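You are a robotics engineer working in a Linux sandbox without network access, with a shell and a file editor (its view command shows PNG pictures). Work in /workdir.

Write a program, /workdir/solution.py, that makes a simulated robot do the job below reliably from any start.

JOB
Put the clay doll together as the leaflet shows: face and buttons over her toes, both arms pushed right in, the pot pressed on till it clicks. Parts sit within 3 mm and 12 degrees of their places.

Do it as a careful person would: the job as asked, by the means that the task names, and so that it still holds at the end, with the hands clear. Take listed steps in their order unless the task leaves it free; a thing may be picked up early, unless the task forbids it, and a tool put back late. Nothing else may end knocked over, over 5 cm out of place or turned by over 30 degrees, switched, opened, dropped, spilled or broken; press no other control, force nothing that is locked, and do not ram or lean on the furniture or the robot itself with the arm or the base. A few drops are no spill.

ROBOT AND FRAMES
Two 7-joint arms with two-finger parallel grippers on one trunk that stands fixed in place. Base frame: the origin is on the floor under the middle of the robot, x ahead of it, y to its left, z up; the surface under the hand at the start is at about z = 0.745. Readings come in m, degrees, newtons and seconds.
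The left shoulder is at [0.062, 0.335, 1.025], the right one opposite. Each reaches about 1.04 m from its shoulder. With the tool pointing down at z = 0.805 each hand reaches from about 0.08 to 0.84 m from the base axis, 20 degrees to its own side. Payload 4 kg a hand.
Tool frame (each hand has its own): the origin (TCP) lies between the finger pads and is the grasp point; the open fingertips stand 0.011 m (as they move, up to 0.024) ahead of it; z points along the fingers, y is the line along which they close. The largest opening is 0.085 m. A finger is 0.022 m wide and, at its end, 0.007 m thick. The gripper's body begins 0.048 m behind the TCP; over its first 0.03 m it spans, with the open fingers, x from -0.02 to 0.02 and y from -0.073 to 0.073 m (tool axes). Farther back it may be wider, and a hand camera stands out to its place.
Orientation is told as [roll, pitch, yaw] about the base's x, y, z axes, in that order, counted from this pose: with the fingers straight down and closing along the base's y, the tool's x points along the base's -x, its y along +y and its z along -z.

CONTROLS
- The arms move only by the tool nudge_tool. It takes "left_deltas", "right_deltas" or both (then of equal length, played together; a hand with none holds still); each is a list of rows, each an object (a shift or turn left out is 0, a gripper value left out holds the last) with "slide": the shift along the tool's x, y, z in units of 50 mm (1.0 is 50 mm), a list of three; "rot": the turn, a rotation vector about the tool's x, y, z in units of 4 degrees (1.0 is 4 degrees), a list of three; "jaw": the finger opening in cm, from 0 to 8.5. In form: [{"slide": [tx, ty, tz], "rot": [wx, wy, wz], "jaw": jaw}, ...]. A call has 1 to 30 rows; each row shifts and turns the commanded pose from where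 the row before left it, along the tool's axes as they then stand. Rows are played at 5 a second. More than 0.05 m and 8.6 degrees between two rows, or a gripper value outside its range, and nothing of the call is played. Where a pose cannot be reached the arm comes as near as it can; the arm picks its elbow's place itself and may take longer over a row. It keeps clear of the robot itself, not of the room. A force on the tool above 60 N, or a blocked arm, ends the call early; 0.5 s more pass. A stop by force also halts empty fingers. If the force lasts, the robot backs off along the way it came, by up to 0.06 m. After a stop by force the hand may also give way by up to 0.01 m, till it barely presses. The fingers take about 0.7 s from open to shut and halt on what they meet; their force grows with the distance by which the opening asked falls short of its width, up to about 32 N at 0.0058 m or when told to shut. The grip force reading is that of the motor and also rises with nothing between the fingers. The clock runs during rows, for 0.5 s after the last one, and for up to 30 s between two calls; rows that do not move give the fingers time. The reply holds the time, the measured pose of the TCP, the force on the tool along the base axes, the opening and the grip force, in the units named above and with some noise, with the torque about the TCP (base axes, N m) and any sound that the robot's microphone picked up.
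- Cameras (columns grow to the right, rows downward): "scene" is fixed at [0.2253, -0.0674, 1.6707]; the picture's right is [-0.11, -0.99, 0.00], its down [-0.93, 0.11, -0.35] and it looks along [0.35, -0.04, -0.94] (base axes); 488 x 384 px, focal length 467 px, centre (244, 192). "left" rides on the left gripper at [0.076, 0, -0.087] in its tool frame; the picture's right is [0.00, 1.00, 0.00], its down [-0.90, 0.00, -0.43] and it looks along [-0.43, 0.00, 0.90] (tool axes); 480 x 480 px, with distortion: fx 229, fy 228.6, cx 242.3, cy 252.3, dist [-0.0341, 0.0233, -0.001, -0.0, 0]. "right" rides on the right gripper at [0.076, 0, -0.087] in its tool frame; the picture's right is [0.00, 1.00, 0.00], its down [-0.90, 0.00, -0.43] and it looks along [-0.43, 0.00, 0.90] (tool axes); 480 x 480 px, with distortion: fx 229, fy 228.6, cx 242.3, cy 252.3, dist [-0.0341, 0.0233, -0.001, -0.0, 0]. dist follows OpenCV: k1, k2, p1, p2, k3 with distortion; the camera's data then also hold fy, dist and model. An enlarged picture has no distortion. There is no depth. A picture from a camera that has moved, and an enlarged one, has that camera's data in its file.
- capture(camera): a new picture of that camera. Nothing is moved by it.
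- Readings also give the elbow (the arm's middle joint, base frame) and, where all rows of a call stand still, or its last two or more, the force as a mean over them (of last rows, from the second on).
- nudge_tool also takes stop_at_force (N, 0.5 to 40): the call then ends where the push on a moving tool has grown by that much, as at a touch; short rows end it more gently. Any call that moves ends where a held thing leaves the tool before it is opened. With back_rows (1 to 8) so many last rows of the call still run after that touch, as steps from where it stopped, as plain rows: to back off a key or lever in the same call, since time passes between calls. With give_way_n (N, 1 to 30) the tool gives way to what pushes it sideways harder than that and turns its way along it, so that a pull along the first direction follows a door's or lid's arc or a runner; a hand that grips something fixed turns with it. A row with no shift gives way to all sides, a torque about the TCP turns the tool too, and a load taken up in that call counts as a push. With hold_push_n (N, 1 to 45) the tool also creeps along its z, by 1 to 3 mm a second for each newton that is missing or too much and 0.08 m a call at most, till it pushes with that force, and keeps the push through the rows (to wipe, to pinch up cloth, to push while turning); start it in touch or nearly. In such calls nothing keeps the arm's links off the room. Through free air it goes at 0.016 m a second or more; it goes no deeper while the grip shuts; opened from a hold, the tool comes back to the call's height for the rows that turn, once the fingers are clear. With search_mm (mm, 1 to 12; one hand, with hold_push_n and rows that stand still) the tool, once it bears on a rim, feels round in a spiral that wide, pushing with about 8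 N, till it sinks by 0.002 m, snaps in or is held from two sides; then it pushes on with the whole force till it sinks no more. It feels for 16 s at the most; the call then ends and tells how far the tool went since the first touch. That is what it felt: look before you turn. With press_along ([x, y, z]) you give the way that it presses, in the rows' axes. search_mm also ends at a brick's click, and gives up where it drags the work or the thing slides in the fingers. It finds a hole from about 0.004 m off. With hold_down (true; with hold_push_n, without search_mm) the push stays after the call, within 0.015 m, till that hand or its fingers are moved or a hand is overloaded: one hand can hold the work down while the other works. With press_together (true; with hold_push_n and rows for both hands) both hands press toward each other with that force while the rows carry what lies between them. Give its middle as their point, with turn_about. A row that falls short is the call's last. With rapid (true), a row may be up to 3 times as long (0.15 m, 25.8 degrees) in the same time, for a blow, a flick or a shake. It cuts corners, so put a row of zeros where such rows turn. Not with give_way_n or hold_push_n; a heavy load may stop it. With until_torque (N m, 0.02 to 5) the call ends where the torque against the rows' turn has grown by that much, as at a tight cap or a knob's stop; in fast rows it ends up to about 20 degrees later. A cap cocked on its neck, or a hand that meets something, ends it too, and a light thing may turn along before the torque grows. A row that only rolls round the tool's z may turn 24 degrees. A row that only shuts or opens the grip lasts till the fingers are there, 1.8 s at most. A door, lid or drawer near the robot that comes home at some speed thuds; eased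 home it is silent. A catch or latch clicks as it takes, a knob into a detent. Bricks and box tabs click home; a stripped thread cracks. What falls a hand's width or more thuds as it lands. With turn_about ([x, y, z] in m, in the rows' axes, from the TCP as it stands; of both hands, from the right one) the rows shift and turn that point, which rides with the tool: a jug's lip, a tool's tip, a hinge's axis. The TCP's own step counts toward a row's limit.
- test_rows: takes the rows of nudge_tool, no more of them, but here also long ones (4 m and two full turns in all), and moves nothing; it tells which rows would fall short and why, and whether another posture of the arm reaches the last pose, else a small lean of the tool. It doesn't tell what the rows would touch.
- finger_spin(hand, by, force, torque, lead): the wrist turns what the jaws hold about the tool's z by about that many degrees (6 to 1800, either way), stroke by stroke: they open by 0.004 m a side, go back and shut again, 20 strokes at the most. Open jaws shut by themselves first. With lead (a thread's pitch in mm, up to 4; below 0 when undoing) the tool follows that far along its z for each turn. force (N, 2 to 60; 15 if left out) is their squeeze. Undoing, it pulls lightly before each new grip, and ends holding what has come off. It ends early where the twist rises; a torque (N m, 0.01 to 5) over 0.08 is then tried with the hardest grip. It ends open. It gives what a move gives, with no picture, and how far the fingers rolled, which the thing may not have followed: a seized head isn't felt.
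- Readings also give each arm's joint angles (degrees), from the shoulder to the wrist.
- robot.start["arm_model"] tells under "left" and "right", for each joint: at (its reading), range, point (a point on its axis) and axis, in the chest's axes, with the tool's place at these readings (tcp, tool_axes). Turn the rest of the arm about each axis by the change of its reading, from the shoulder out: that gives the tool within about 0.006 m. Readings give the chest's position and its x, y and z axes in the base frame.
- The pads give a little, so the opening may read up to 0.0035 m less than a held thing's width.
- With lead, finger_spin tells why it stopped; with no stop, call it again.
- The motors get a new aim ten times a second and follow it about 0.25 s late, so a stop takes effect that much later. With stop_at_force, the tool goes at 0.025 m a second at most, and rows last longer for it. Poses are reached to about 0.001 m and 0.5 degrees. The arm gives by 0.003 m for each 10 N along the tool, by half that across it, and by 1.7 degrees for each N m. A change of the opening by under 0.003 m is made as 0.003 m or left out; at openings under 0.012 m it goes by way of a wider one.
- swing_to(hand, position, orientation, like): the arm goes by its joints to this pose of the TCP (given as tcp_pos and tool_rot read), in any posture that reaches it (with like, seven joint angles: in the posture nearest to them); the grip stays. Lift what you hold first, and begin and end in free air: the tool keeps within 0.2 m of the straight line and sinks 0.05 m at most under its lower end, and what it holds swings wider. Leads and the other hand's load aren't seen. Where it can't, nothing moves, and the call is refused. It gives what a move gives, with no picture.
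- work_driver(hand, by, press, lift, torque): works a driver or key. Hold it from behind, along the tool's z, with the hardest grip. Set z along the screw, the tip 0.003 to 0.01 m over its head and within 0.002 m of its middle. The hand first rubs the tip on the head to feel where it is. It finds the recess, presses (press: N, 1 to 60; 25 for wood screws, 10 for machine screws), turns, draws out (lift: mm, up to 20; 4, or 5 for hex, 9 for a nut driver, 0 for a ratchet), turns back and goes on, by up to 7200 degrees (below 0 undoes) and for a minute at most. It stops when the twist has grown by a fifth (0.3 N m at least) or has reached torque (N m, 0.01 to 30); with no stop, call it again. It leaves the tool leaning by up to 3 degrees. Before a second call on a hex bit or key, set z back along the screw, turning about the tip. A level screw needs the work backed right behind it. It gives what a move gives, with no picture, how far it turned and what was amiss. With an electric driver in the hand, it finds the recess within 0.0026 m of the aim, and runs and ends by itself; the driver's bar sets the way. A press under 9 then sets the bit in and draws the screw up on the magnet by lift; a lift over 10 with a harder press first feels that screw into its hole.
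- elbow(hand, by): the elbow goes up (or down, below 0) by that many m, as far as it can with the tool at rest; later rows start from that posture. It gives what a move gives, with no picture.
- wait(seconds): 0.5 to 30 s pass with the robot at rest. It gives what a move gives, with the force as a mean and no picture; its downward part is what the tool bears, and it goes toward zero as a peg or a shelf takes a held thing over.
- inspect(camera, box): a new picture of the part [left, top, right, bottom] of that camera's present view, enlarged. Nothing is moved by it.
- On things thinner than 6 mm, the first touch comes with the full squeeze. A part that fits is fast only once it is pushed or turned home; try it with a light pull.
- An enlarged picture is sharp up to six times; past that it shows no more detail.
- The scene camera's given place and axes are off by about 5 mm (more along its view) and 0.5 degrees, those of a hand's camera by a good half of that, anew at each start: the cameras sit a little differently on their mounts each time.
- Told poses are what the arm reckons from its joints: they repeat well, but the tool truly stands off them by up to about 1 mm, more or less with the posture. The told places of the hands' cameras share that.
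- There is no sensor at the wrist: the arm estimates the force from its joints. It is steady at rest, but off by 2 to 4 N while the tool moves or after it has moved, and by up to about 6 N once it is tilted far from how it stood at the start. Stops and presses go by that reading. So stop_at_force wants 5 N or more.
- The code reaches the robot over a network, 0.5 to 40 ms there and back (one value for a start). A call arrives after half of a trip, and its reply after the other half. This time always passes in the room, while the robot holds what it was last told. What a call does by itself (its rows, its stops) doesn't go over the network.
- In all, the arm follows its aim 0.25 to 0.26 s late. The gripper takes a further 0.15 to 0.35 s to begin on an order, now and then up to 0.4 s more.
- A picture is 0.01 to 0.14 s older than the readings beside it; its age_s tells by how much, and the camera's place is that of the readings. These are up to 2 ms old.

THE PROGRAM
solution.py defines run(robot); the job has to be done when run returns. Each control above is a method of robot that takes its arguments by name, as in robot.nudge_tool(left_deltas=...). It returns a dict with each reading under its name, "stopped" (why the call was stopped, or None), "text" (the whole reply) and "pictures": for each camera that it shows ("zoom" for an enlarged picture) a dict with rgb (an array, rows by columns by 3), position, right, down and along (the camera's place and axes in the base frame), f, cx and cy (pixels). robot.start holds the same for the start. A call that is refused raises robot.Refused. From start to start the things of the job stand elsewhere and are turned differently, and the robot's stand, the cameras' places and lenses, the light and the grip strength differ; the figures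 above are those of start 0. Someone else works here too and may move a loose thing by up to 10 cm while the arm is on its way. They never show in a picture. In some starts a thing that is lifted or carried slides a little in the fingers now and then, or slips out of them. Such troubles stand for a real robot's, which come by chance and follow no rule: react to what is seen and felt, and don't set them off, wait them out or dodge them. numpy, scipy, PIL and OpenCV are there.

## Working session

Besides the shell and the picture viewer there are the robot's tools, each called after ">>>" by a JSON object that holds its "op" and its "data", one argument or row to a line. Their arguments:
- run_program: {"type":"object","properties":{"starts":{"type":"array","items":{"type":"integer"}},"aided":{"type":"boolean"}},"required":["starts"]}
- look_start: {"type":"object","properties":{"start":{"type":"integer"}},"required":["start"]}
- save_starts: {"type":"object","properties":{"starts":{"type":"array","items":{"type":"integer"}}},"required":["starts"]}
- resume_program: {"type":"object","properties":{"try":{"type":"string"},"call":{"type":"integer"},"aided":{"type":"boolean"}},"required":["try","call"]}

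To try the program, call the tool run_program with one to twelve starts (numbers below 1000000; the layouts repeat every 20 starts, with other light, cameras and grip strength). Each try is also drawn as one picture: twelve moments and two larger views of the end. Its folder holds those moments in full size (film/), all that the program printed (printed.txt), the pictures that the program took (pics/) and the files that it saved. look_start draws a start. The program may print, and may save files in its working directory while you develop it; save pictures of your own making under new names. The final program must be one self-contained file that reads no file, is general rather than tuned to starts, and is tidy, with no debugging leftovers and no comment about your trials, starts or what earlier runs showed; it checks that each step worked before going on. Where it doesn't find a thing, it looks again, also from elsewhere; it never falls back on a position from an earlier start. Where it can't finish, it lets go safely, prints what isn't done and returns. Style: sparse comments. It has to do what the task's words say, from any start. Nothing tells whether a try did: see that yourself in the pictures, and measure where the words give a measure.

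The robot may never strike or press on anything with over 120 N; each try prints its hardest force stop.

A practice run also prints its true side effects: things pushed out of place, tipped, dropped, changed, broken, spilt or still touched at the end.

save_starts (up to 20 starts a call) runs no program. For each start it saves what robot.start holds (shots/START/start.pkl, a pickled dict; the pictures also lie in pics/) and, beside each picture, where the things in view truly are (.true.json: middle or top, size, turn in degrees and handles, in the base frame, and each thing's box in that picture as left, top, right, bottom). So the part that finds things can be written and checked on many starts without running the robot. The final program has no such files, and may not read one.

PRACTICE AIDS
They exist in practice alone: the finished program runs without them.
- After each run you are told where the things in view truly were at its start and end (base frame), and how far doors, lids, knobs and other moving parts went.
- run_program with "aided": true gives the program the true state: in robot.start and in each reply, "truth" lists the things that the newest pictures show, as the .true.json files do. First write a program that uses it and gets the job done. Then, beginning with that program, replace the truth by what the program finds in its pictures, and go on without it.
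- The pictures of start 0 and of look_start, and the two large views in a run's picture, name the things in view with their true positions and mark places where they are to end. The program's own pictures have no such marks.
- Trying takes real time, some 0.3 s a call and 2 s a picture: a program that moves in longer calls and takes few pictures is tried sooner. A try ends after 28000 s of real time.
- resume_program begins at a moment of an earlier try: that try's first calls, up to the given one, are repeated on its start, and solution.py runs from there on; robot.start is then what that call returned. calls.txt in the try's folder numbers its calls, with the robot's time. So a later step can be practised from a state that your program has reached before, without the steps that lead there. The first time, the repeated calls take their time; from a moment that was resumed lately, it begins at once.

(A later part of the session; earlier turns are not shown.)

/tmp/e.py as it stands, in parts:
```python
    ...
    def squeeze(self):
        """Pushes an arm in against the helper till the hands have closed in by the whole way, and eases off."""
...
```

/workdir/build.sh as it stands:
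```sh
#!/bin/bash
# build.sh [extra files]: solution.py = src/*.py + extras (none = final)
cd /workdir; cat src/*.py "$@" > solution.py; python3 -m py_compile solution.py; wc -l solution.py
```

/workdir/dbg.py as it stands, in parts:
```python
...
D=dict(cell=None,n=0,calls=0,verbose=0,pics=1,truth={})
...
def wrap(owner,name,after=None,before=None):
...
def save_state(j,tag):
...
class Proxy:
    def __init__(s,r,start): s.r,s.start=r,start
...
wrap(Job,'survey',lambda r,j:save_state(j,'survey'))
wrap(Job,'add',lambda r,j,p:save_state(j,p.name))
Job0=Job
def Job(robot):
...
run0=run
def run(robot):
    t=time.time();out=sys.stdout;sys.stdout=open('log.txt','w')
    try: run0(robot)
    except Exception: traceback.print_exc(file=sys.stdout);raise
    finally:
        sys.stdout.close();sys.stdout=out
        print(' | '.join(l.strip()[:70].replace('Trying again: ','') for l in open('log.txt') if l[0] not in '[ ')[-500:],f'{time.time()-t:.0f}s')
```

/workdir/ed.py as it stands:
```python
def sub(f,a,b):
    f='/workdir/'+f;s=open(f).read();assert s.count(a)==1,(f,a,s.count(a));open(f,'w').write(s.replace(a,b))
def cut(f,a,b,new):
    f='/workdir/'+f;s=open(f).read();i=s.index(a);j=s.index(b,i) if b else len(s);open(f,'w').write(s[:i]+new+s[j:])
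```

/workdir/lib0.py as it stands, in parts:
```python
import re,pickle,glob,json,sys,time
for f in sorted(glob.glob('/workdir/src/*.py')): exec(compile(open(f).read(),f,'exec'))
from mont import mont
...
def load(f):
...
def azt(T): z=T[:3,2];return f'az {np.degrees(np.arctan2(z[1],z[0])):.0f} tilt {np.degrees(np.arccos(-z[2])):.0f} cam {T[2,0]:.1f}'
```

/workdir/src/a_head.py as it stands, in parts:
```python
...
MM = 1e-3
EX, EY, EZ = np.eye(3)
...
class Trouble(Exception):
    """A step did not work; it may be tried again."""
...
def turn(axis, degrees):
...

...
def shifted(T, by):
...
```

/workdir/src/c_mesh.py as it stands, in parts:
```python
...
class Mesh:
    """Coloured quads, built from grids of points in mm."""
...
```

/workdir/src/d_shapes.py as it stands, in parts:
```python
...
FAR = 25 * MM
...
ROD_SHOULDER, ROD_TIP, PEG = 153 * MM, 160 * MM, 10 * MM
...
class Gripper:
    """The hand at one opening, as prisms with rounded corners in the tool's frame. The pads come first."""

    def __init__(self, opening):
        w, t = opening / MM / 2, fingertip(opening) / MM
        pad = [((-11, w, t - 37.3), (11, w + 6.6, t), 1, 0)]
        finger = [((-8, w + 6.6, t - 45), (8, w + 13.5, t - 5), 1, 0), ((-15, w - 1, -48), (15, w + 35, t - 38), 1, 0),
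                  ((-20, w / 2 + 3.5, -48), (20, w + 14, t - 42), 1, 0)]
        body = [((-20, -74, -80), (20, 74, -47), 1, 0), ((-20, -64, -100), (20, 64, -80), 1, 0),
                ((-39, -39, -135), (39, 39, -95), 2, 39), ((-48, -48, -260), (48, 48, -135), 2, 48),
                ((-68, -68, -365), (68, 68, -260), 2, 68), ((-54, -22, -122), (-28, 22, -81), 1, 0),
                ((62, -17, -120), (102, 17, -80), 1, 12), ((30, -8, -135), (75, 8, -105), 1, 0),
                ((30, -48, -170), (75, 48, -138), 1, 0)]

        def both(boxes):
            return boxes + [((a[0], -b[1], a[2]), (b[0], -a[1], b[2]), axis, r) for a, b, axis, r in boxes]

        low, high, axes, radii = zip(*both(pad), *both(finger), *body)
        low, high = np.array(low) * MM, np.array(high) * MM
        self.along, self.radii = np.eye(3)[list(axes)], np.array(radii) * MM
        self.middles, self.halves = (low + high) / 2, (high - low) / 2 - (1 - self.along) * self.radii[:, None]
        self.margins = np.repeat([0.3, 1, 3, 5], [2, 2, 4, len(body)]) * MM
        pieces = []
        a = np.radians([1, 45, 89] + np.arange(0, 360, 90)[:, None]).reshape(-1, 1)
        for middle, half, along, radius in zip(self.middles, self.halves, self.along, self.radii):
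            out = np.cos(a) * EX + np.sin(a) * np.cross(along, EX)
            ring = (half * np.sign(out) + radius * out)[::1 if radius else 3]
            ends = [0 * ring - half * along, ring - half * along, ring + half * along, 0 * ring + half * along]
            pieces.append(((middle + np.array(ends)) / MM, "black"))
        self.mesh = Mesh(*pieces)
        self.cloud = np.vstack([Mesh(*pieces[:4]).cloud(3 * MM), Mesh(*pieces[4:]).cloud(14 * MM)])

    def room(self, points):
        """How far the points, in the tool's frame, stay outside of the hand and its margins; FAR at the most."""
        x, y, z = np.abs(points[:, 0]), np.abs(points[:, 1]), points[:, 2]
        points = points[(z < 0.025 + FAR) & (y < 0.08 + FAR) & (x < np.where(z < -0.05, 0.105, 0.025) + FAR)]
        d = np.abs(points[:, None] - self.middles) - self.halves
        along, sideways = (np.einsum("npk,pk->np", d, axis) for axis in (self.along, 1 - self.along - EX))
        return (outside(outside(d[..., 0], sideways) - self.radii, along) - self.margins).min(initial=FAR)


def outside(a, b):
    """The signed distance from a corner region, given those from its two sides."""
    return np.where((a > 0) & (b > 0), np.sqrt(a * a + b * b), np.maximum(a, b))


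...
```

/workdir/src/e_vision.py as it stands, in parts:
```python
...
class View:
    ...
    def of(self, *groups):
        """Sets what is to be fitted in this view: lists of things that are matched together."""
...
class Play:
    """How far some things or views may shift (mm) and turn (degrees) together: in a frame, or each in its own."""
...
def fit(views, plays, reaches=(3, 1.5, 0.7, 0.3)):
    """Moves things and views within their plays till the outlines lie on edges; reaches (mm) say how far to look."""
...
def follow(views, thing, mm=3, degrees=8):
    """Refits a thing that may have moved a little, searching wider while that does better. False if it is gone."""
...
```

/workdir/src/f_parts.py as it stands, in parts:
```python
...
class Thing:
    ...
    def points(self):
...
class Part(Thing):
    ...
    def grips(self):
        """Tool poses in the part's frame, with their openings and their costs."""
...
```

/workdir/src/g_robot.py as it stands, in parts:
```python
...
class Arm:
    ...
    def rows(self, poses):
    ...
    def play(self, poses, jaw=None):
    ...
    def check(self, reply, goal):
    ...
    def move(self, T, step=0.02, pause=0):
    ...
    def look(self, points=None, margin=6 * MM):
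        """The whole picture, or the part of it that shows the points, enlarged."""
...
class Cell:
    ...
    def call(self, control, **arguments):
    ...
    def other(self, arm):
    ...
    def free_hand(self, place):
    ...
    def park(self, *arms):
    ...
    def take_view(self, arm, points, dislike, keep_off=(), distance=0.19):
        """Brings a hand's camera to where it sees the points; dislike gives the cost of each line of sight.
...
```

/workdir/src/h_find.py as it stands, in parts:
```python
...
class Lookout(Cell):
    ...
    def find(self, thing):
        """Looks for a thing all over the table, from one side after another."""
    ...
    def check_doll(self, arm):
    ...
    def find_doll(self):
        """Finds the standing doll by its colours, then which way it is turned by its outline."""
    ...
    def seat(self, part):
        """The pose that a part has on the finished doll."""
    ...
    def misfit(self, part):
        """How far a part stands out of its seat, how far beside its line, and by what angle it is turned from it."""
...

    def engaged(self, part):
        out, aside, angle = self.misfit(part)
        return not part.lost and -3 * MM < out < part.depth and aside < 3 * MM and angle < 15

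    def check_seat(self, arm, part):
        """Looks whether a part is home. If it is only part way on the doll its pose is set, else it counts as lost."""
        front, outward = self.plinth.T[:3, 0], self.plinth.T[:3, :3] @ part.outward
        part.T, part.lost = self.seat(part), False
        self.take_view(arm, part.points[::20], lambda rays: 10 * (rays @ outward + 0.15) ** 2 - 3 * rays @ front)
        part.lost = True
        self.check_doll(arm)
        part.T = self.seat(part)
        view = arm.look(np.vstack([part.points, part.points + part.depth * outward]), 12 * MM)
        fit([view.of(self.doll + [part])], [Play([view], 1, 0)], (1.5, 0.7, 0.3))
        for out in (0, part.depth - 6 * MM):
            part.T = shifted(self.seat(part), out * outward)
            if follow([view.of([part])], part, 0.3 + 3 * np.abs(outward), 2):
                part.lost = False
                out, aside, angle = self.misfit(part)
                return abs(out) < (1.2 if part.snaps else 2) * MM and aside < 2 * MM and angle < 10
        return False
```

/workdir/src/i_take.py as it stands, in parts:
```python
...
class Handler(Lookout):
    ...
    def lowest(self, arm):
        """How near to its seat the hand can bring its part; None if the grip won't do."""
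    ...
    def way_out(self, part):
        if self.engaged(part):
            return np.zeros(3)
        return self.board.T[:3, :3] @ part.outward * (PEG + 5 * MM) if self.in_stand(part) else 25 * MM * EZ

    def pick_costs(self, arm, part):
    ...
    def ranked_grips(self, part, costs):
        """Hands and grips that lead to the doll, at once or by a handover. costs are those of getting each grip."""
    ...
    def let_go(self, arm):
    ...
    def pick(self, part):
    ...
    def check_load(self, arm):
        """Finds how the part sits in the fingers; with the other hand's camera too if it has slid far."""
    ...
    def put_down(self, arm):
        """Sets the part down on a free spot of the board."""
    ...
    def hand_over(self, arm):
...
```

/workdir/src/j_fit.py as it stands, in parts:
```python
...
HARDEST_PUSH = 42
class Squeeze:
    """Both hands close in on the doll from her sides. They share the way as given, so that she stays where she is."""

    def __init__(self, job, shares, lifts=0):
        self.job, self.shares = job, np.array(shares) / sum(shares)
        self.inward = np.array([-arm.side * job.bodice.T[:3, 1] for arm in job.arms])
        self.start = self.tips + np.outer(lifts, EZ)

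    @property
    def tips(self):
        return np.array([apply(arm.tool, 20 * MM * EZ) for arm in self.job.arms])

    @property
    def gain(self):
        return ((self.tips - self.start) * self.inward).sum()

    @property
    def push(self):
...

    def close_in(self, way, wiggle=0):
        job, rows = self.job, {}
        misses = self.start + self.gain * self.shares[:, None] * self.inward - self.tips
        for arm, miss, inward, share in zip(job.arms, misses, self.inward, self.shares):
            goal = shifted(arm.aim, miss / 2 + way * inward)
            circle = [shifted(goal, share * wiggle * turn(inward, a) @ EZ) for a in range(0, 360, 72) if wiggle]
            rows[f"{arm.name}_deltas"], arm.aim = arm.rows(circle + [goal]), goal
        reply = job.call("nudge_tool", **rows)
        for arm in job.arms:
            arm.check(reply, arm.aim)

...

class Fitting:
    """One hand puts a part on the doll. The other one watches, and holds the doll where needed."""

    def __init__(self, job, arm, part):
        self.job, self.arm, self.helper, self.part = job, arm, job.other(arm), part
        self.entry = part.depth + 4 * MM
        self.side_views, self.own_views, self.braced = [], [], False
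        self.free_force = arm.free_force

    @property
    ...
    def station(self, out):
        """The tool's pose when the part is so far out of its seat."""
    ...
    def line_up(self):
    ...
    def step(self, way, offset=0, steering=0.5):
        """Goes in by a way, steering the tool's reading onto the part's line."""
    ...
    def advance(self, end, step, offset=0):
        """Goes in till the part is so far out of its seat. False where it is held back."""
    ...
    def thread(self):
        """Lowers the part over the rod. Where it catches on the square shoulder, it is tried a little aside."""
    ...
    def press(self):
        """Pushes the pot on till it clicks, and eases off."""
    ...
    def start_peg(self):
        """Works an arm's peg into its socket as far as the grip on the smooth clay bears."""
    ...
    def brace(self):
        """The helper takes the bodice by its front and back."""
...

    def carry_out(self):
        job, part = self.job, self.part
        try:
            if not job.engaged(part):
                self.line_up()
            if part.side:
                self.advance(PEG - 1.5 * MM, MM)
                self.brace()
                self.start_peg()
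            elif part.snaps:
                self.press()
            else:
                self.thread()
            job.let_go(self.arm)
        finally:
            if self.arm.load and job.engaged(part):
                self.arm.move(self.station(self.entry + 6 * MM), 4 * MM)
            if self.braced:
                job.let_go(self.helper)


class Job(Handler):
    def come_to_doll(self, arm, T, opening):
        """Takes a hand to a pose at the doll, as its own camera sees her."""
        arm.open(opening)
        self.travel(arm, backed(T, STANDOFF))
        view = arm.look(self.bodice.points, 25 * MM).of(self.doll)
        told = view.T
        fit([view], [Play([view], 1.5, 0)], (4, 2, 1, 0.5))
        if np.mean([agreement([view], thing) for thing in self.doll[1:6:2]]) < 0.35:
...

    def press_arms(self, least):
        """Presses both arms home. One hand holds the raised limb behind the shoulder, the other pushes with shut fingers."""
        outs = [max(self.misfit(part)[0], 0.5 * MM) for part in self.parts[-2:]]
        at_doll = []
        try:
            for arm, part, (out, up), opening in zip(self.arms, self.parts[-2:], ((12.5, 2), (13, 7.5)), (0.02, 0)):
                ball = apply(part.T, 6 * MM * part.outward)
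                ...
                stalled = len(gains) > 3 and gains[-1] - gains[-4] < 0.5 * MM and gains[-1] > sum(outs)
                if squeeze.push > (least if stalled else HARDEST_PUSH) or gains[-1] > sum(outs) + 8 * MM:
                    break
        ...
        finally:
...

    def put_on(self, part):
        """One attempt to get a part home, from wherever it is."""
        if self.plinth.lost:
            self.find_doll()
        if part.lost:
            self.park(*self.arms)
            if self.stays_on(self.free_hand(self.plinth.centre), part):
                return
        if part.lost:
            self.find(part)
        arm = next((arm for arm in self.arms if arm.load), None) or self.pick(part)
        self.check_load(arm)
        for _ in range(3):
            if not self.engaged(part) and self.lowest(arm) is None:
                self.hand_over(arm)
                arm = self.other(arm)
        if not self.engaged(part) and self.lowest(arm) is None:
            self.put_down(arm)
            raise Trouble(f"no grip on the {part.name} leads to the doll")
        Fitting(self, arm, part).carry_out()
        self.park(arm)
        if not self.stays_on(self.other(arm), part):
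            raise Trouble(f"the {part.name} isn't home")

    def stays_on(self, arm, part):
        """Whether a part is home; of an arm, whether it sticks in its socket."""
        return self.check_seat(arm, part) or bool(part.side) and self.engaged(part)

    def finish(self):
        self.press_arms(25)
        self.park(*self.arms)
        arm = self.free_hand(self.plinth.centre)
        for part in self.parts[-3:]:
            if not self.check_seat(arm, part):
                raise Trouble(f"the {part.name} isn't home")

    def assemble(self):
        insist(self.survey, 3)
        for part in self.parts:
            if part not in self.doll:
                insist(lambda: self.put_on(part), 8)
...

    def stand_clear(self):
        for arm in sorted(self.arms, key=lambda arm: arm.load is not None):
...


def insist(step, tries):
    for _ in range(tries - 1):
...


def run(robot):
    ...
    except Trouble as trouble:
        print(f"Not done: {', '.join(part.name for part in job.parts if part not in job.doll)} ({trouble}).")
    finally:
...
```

```bash
cd /workdir; ls runs | tail -1; ./lg $(ls runs | tail -1) 0 9999 "travel|present| out "
```

```text
028_start4
[587 868s] gain 0.1 push 2.3 [0. -0.1 -0.4] [0.1 0. 0.] 13.6 23.6 t0 y0 [0. 33. 33.] t2 y-1
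[588 868s] gain 0.2 push 4.7 [0.3 -0.1 -0.4] [0.4 0.1 -0.] 13.6 23.6 t0 y0 [0. 33. 33.] t1 y-1
[589 869s] gain 1.0 push 6.6 [0.5 -0.5 -0.3] [0.5 0.5 -0.4] 13.6 23.6 t0 y0 [0. 33. 33.] t1 y-1
[590 871s] gain 1.7 push 8.3~ [0.5 -1.1 -0.2] [0.8 0.6 -0.4] 13.6 23.6 t0 y0 [0. 31. 33.] t1 y-1
[591 872s] gain 2.5 push 9.7~ [0.6 -2. -0.2] [0.8 0.5 -0.5] 13.6 23.6 t0 y0 [1. 32. 33.] t2 y-1
[592 874s] gain 2.9 push 11.8~ [0.8 -2.4 -0.2] [1. 0.5 -0.4] 13.6 23.6 t0 y0 [1. 31. 33.] t2 y-1
[593 876s] gain 3.6 push 13.3~ [0.8 -3.1 -0.5] [1. 0.5 -0.5] 13.6 23.6 t0 y-1 [1. 31. 33.] t3 y0
[594 876s] gain 3.7 push 14.6 [0.8 -3.1 -0.5] [0.9 0.6 -0.4] 13.6 23.6 t0 y-1 [1. 31. 33.] t3 y0
[595 877s] gain 3.9 push 8.7 [-0.8 -3.7 0.2] [-0.3 0.2 0.3] 13.6 23.6 t0 y0 [0. 30. 32.] t3 y-1
[596 878s] gain 4.0 push 4.3 [-1.1 -4. 0.4] [-0.5 0. 0.7] 13.6 23.6 t0 y0 [0. 30. 33.] t3 y-1
[597 879s] gain 3.9 push 2.9 [-1.1 -4. 0.3] [-0.6 -0.1 0.6] 13.6 23.6 t0 y0 [0. 30. 33.] t3 y-1
[598 879s] gain 4.0 push 1.4 [-1.3 -4.2 0.3] [-0.8 -0.2 0.7] 13.6 23.6 t0 y0 [0. 30. 33.] t3 y-1
[610 904s] SEAT raised arm False [6.17 0.24 2.99]
[610 904s] === SAVED raised arm
[610 904s] GRASP lowered arm right az 90 tilt 50 axis [1. 0. 0.] centre in tool [-1.13 -6.7 30.19]
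[622 930s] shut 0.0136 [-0.2 0.8 0.3]
[646 955s] REL [11.41 -68.8 -3.18] [0.26 0.17 2.19] doll -0.2 d[-0.77 0.71 1.1] yaw 0.0 tilt 0
[652 962s] REL [0.15 -13.6 0.21] [-0.53 -0.56 -0.31] doll -0.2 d[-0.73 0.19 1.54] yaw 0.0 tilt 0
[673 996s] braced 0.0236 [0.1 2.6 -1.6] [-1.2 1.4 0.4]
[675 997s] gain 0.1 push 3.4 [0.1 -0.2 -0.] [0.2 -0.1 -0.5] 23.6 13.6 t0 y0 [0. 31. 33.] t3 y0 [-8. -29. -8.] t1 y0
[676 998s] gain 0.0 push 5.3 [0.3 -0.2 -0.] [0.3 -0.1 -0.6] 23.6 13.6 t0 y1 [0. 31. 33.] t3 y-1 [-8. -29. -8.] t1 y-1
[677 998s] gain 1.1 push 8.1 [0.5 -0.7 0.2] [0.8 0.4 -0.4] 23.6 13.6 t0 y1 [0. 30. 33.] t3 y-1 [-8. -29. -8.] t1 y-1
[678 1000s] gain 2.7 push 9.1~ [0.7 -1.1 0.3] [1.2 1.6 -0.4] 23.6 13.6 t0 y1 [0. 31. 33.] t3 y-1 [-8. -27. -8.] t2 y-1
[679 1002s] gain 3.9 push 10.3~ [0.6 -1.1 0.2] [0.8 2.8 -0.3] 23.6 13.6 t0 y1 [0. 31. 33.] t3 y-1 [-8. -26. -8.] t2 y0
[680 1002s] gain 4.5 push 11.0 [0.6 -1.1 0.2] [0.6 3.4 -0.4] 23.6 13.6 t0 y1 [0. 31. 33.] t3 y-1 [-8. -25. -8.] t2 y0
[681 1003s] gain 6.5 push 11.7 [0.7 -1.3 0.2] [0.6 5.2 -0.3] 23.6 13.6 t0 y1 [0. 31. 33.] t3 y-1 [-8. -23. -8.] t2 y0
[682 1004s] gain 7.6 push 13.5 [0.8 -1.4 0.1] [0.9 6.2 0.] 23.6 13.6 t0 y1 [0. 31. 33.] t3 y-1 [-8. -22. -8.] t1 y0
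[683 1005s] gain 7.9 push 16.4 [0.8 -1.3 0.] [1.1 6.6 -0.1] 23.6 13.6 t0 y1 [0. 31. 33.] t4 y-1 [-8. -22. -8.] t1 y0
[684 1005s] gain 7.5 push 7.2 [-0.3 -0.8 0.2] [-0.5 6.7 -0.1] 23.6 13.6 t0 y1 [0. 31. 33.] t4 y-1 [-7. -22. -8.] t1 y0
[685 1006s] gain 7.8 push 4.0 [-0.7 -0.3 0.4] [-0.9 7.5 0.3] 23.6 13.6 t0 y1 [0. 31. 33.] t4 y-1 [-8. -22. -7.] t1 y0
[686 1007s] gain 7.7 push 2.0 [-0.8 -0.3 0.3] [-0.9 7.4 0.2] 23.6 13.6 t0 y0 [0. 31. 33.] t4 y-1 [-8. -22. -8.] t1 y1
[700 1035s] SEAT lowered arm True [0.57 0.37 2.56]
[700 1035s] === SAVED lowered arm
[717 1062s] gain 1.5 push 3.1 [0.2 -0.4 0.2] [-0.1 1.1 -0.2] 8.3 0.0 t0 y0 [1. 31. 33.] t3 y-1 [-8. -22. -8.] t2 y0
[718 1062s] gain 1.7 push 5.1 [0.5 -0.4 0.1] [-0.2 1.3 -0.2] 8.3 0.0 t0 y-1 [1. 31. 33.] t3 y0 [-8. -22. -8.] t2 y1
[719 1063s] gain 1.9 push 9.3 [1.4 -0.8 0.4] [0.5 1.1 -0.] 8.3 0.0 t1 y-1 [1. 30. 33.] t3 y-1 [-9. -23. -8.] t1 y1
[720 1064s] gain 2.6 push 11.5 [1.5 -1.6 0.9] [0.6 1. 0.1] 8.0 0.0 t0 y0 [1. 29. 33.] t2 y-2 [-8. -23. -8.] t1 y1
[721 1065s] gain 3.3 push 14.4 [1.4 -2. 1.4] [0.7 1.3 0.1] 8.0 0.0 t0 y0 [1. 28. 34.] t2 y-2 [-8. -23. -8.] t1 y1
[722 1065s] gain 4.2 push 16.5 [1.6 -2.9 2.1] [1.1 1.3 -0.] 8.0 0.0 t0 y0 [1. 27. 34.] t4 y-3 [-8. -23. -8.] t1 y2
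[723 1066s] gain 4.5 push 19.0 [1.6 -3. 2.1] [1.7 1.5 -0.3] 8.0 0.0 t0 y0 [1. 27. 34.] t4 y-3 [-8. -23. -8.] t2 y3
[724 1067s] gain 5.0 push 21.8 [1.5 -3.4 2.1] [1.6 1.5 -0.2] 8.0 0.0 t0 y0 [1. 27. 34.] t4 y-2 [-8. -23. -8.] t2 y3
[725 1068s] gain 6.9 push 22.5 [0.8 -5.4 1.2] [1.6 1.6 -0.1] 8.3 0.0 t0 y0 [1. 26. 34.] t2 y-1 [-8. -23. -8.] t2 y3
[726 1068s] gain 9.2 push 24.1 [0.7 -7.3 1.] [1.5 2. 0.] 8.3 0.0 t1 y0 [1. 24. 33.] t2 y-1 [-8. -23. -8.] t1 y3
[727 1069s] gain 9.9 push 26.0 [0.7 -7.9 0.1] [1.2 2.1 0.1] 8.3 0.0 t1 y0 [1. 24. 33.] t2 y-1 [-8. -23. -8.] t1 y3
[728 1070s] gain 10.1 push 29.7 [0.8 -7.9 0.1] [1.2 2.2 -0.1] 8.0 0.0 t0 y0 [1. 24. 33.] t2 y-1 [-8. -22. -8.] t1 y3
[729 1070s] gain 10.2 push 32.8 [1. -7.8 0.1] [1.5 2.3 -0.1] 8.0 0.0 t1 y0 [1. 24. 33.] t2 y-1 [-8. -22. -8.] t2 y3
[730 1071s] gain 10.3 push 35.8 [1. -7.7 0.1] [1.6 2.5 -0.2] 8.0 0.0 t1 y0 [1. 23. 33.] t2 y-1 [-8. -23. -8.] t2 y3
[731 1072s] gain 9.9 push 17.2 [-1.4 -7. 0.3] [-1.8 3. 0.9] 8.3 0.0 t2 y0 [1. 24. 33.] t2 y-1 [-9. -22. -7.] t1 y0
[732 1073s] gain 9.8 push 8.3 [-2.4 -6.4 0.4] [-3.4 3.4 1.7] 8.3 0.0 t2 y-1 [1. 24. 32.] t3 y-1 [-8. -22. -8.] t1 y-1
[733 1073s] gain 9.5 push 4.5 [-2. -6.7 0.] [-4. 2.8 1.] 8.3 0.0 t2 y-1 [1. 25. 32.] t3 y0 [-9. -21. -8.] t1 y-2
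[734 1074s] gain 9.3 push 2.6 [-1.7 -6.4 -0.2] [-3.1 2.9 1.] 8.3 0.0 t2 y-1 [1. 25. 33.] t4 y0 [-8. -22. -7.] t0 y-2
[735 1075s] gain 8.9 push 2.0 [-1.2 -6.9 -0.7] [-2.1 2. 0.4] 8.3 0.0 t1 y0 [1. 26. 32.] t5 y0 [-9. -22. -8.] t1 y-2
[745 1098s] SEAT pot True [-0.03 0.08 0.35]
[748 1100s] SEAT raised arm True [-0.23 0.75 3.41]
[751 1103s] SEAT lowered arm True [0.46 0.08 3.43]
```

```bash
cd /workdir && python3 - <<'E'
from ed import *
f='src/j_fit.py'
cut(f,'        self.start = self.tips + np.outer','    @property\n    def tips','''        self.start = self.tips + np.outer(lifts, EZ)
        self.unloaded = [shifted(arm.aim, -tip) for arm, tip in zip(job.arms, self.tips)]

''')
cut(f,'    def close_in(self, way, wiggle=0):','class Fitting:','''    def play(self, plans):
        arms = self.job.arms
        reply = self.job.call("nudge_tool", **{f"{arm.name}_deltas": arm.rows(plan) for arm, plan in zip(arms, plans)})
        try:
            arms[0].check(reply, plans[0][-1])
        finally:
            arms[1].check(reply, plans[1][-1])

    def close_in(self, way, wiggle=0):
        plans, misses = [], self.start + self.gain * self.shares[:, None] * self.inward - self.tips
        for arm, miss, inward, share in zip(self.job.arms, misses, self.inward, self.shares):
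            goal = shifted(arm.aim, miss / 2 + way * inward)
            plans.append([shifted(goal, share * wiggle * turn(inward, a) @ EZ) for a in range(0, 360, 72) if wiggle] + [goal])
        self.play(plans)

    def ease_off(self):
        for left in (3, 2, 1):
            self.play([[shifted(arm.aim, (shifted(T, tip) - arm.aim)[:3, 3] / left)]
                       for arm, T, tip in zip(self.job.arms, self.unloaded, self.tips)])


''')
cut(f,'    def carry_out(self):','class Job(Handler)','''    def carry_out(self):
        self.line_up()
        try:
            if self.part.side:
                self.advance(PEG - 1.5 * MM, MM)
                self.brace()
                self.start_peg()
            elif self.part.snaps:
                self.press()
            else:
                self.thread()
            self.job.let_go(self.arm)
        finally:
            if self.arm.load:
                self.arm.move(self.station(self.entry + 6 * MM), 4 * MM)
            if self.braced:
                self.job.let_go(self.helper)


''')
sub(f,'    def __init__(self, job, arm, part):\n        self.job, self.arm, self.helper, self.part = job, arm, job.other(arm), part\n        self.entry = part.depth','    def __init__(self, job, arm):\n        self.job, self.arm, self.helper, self.part = job, arm, job.other(arm), arm.load\n        self.entry = self.part.depth')
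sub(f,'One hand puts a part on the doll.','One hand puts the part that it holds on the doll.')
sub(f,'def press_arms(self, least):','def press_arms(self):')
sub(f,'if squeeze.push > (least if stalled else HARDEST_PUSH) or','if squeeze.push > (28 if stalled else HARDEST_PUSH) or')
cut(f,'    def put_on(self, part):','    def stand_clear','''    def put_on(self, part):
        """One attempt to get a part on the doll, from wherever it is."""
        if self.plinth.lost:
            self.find_doll()
        if part.lost:
            self.park(*self.arms)
            self.check_seat(self.free_hand(self.plinth.centre), part)
        if part in self.doll:
            return
        if part.lost:
            self.find(part)
        arm = next((arm for arm in self.arms if arm.load), None) or self.pick(part)
        self.check_load(arm)
        for _ in range(3):
            if self.lowest(arm) is None:
                self.hand_over(arm)
                arm = self.other(arm)
        if self.lowest(arm) is None:
            self.put_down(arm)
            raise Trouble(f"no grip on the {part.name} leads to the doll")
        Fitting(self, arm).carry_out()
        self.park(arm)
        self.check_seat(self.other(arm), part)
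        if part not in self.doll:
            raise Trouble(f"the {part.name} isn't on the doll")

    def finish(self):
        """One attempt to get both arms right in, with the pot still in its place."""
        for part in self.parts[-3:]:
            insist(self.put_on, part)
        self.press_arms()
        self.park(*self.arms)
        loose = [part.name for part in self.parts[-3:] if not self.check_seat(self.free_hand(self.plinth.centre), part)]
        if loose:
            raise Trouble(f"not right home: {', '.join(loose)}")

    def assemble(self):
        insist(self.survey, tries=3)
        for part in self.parts:
            insist(self.put_on, part)
        insist(self.finish, tries=4)

''')
cut(f,'def insist(step, tries):','def run(robot)','''def insist(step, *arguments, tries=8):
    for _ in range(tries - 1):
        try:
            return step(*arguments)
        except Trouble as trouble:
            print(f"Trying again: {trouble}.")
    return step(*arguments)


''')
sub(f,'''        print(f"Not done: {', '.join(part.name for part in job.parts if part not in job.doll)} ({trouble}).")''',
'''        missing = [part.name for part in job.parts if part not in job.doll]
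        print(f"Not done: {', '.join(missing) or 'pressing the arms right in'} ({trouble}).")''')
h='src/h_find.py'
cut(h,'    def engaged(self, part):',None,'''    def engaged(self, part):
        out, aside, _ = self.misfit(part)
        return not part.lost and -3 * MM < out < part.depth + 2 * MM and aside < 5 * MM

    def check_seat(self, arm, part):
        """Looks whether a part is home. It then counts as on the doll; so does an arm that sticks in its socket."""
        self.doll = [thing for thing in self.doll if thing is not part]
        front, outward = self.plinth.T[:3, 0], self.plinth.T[:3, :3] @ part.outward
        part.T, part.lost = self.seat(part), False
        try:
            self.take_view(arm, part.points[::20], lambda rays: 10 * (rays @ outward + 0.15) ** 2 - 3 * rays @ front)
        finally:
            part.lost = True
        self.check_doll(arm)
        part.T = self.seat(part)
        view = arm.look(np.vstack([part.points, part.points + part.depth * outward]), 12 * MM)
        fit([view.of(self.doll + [part])], [Play([view], 1, 0)], (1.5, 0.7, 0.3))
        for out in (0, part.depth - 6 * MM):
            part.T = shifted(self.seat(part), out * outward)
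            if follow([view.of([part])], part, 0.3 + 3 * np.abs(outward), 2):
                part.lost = False
                out, aside, angle = self.misfit(part)
                home = abs(out) < (1.2 if part.snaps else 2) * MM and aside < 2 * MM and angle < 10
                if home or part.side and self.engaged(part):
                    self.doll.append(part)
                return home
        return False
''')
sub('src/i_take.py','''            return np.zeros(3)
''','''            return (part.depth + 15 * MM - self.misfit(part)[0]) * EZ
''')
sub('dbg.py',"wrap(Job,'add',lambda r,j,p:save_state(j,p.name))","wrap(Job,'put_on',lambda r,j,p:D.get('saved')==D['calls'] or (save_state(j,p.name),D.update(saved=D['calls'])))")
E
cat > t.py <<'E'
from lib0 import *
import cProfile,pstats
for f,k in(('021_start4/state_146.pkl',1),('021_start4/state_337.pkl',4),('021_start4/state_456.pkl',6),('021_start4/state_516.pkl',7)):
    j=load(f);p=j.parts[k];t=time.process_time()
    pr=cProfile.Profile();pr.enable()
    c=j.ranked_grips(p,{a:j.pick_costs(a,p) for a in j.arms})
    pr.disable();print(p.name,len(p.grips[0]),time.process_time()-t,c[0][0].name,azt(p.T@c[0][1]))
    if k in(4,7): pstats.Stats(pr).sort_stats('cumtime').print_stats(9)
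E
./py t.py | grep -v "^$\|Ordered\|List red" | sed 's#/workdir/src/##'
```

```text
belt 3240 12.86769106 left az -105 tilt 48 cam 0.7
head 2520 8.542102183999999 right az -12 tilt 12 cam 0.2
         1252284 function calls in 8.543 seconds
   ncalls  tottime  percall  cumtime  percall filename:lineno(function)
        4    0.037    0.009    8.337    2.084 i_take.py:27(grip_costs)
    14036    0.102    0.000    7.713    0.001 g_robot.py:139(room)
        1    0.001    0.001    5.858    5.858 i_take.py:72(ranked_grips)
        2    0.000    0.000    5.830    2.915 i_take.py:45(mount_costs)
    12055    2.685    0.000    5.709    0.000 d_shapes.py:129(room)
        2    0.000    0.000    2.685    1.342 i_take.py:67(pick_costs)
    36165    0.039    0.000    1.666    0.000 d_shapes.py:134(<genexpr>)
    24110    1.605    0.000    1.605    0.000 {built-in method numpy._core._multiarray_umath.c_einsum}
pot 2160 15.108551480999996 right az 95 tilt 24 cam 0.4
raised arm 3120 19.248434045000003 left az -90 tilt 38 cam 0.6
         2301041 function calls in 19.256 seconds
   ncalls  tottime  percall  cumtime  percall filename:lineno(function)
        4    0.067    0.017   17.210    4.302 i_take.py:27(grip_costs)
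    21228    0.162    0.000   16.152    0.001 g_robot.py:139(room)
    26203    6.486    0.000   14.270    0.001 d_shapes.py:129(room)
        2    0.000    0.000   10.525    5.262 i_take.py:67(pick_costs)
        1    0.005    0.005    8.732    8.732 i_take.py:72(ranked_grips)
        2    0.000    0.000    8.501    4.251 i_take.py:45(mount_costs)
    78609    0.089    0.000    4.306    0.000 d_shapes.py:134(<genexpr>)
    52406    4.170    0.000    4.170    0.000 {built-in method numpy._core._multiarray_umath.c_einsum}
```

```bash
cd /workdir && python3 - <<'E'
from ed import *
f='src/d_shapes.py'
cut(f,'        def both(boxes):','        self.mesh = Mesh(*pieces)','''        low, high, axes, radii = zip(*pad, *finger, *body)
        low, high, radii = np.array(low) * MM, np.array(high) * MM, np.array(radii) * MM
        alongs = np.eye(3)[list(axes)]
        middles, halves = (low + high) / 2, (high - low) / 2 - (1 - alongs) * radii[:, None]
        self.middles, self.halves = (np.float32(values.T[..., None]) for values in (middles, halves))
        self.axes, self.radii, self.margins = np.array(axes), radii, np.repeat([0.3, 1, 3, 5], [1, 1, 2, len(body)]) * MM
        pieces = []
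        a = np.radians([1, 45, 89] + np.arange(0, 360, 90)[:, None]).reshape(-1, 1)
        for middle, half, along, radius in zip(middles, halves, alongs, radii):
            out = np.cos(a) * EX + np.sin(a) * np.cross(along, EX)
            ring = (half * np.sign(out) + radius * out)[::1 if radius else 3]
            ends = np.array([0 * ring - half * along, ring - half * along, ring + half * along, 0 * ring + half * along])
            pieces += [((middle * [1, side, 1] + ends) / MM, "black") for side in ((1, -1) if middle[1] else (1,))]
''')
cut(f,'        x, y, z = np.abs(points[:, 0])','def outside','''        x, y, z = points[:, 0], np.abs(points[:, 1]), points[:, 2]
        near = (z < 0.025 + FAR) & (y < 0.08 + FAR) & (np.abs(x) < np.where(z < -0.05, 0.105, 0.025) + FAR)
        d = np.abs(np.float32([x[near], y[near], z[near]])[:, None] - self.middles) - self.halves
        k, n = np.nonzero(d.max(0) < FAR + (self.radii + self.margins)[:, None])
        across = outside(d[0, k, n], d[3 - self.axes[k], k, n]) - self.radii[k]
        return (outside(across, d[self.axes[k], k, n]) - self.margins[k]).min(initial=FAR)


''')
sub(f,'as prisms with rounded corners in the tool\'s frame. The pads come first.','as prisms with rounded corners in the tool\'s frame; it is alike on both sides.')
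E
./py t.py | grep -v "^$\|Ordered\|List red" | sed 's#/workdir/src/##' | cut -c1-120
```

```text
belt 3240 7.010528035 left az -105 tilt 48 cam 0.7
head 2520 4.617127124 right az -12 tilt 12 cam 0.2
         1142417 function calls in 4.617 seconds
   ncalls  tottime  percall  cumtime  percall filename:lineno(function)
        4    0.036    0.009    4.434    1.109 i_take.py:27(grip_costs)
    14036    0.096    0.000    3.803    0.000 g_robot.py:139(room)
        1    0.001    0.001    3.373    3.373 i_take.py:72(ranked_grips)
        2    0.000    0.000    3.360    1.680 i_take.py:45(mount_costs)
    12055    1.216    0.000    1.803    0.000 d_shapes.py:127(room)
        2    0.000    0.000    1.244    0.622 i_take.py:67(pick_costs)
    40171    1.174    0.000    1.180    0.000 a_head.py:47(apply)
    14036    0.230    0.000    0.669    0.000 g_robot.py:132(heights)
        8    0.000    0.000    0.480    0.060 b_kin.py:60(postures)
pot 2160 6.247485647000001 right az 95 tilt 24 cam 0.4
raised arm 3086 8.91564738 left az -88 tilt 38 cam 0.6
         2041298 function calls in 8.917 seconds
   ncalls  tottime  percall  cumtime  percall filename:lineno(function)
        4    0.052    0.013    7.889    1.972 i_take.py:27(grip_costs)
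    20908    0.148    0.000    6.915    0.000 g_robot.py:139(room)
        2    0.000    0.000    5.616    2.808 i_take.py:67(pick_costs)
    25792    2.690    0.000    4.158    0.000 d_shapes.py:127(room)
        1    0.004    0.004    3.301    3.301 i_take.py:72(ranked_grips)
        2    0.000    0.000    3.234    1.617 i_take.py:45(mount_costs)
    67652    2.077    0.000    2.088    0.000 a_head.py:47(apply)
    20908    0.345    0.000    0.998    0.000 g_robot.py:132(heights)
```

```bash
cd /workdir && ./build.sh dbg.py && df -h /workdir | tail -1 && du -sh runs
```

```text
2025 solution.py
/dev/vda        252G  2.3G   79G   3% /
834M	runs
```

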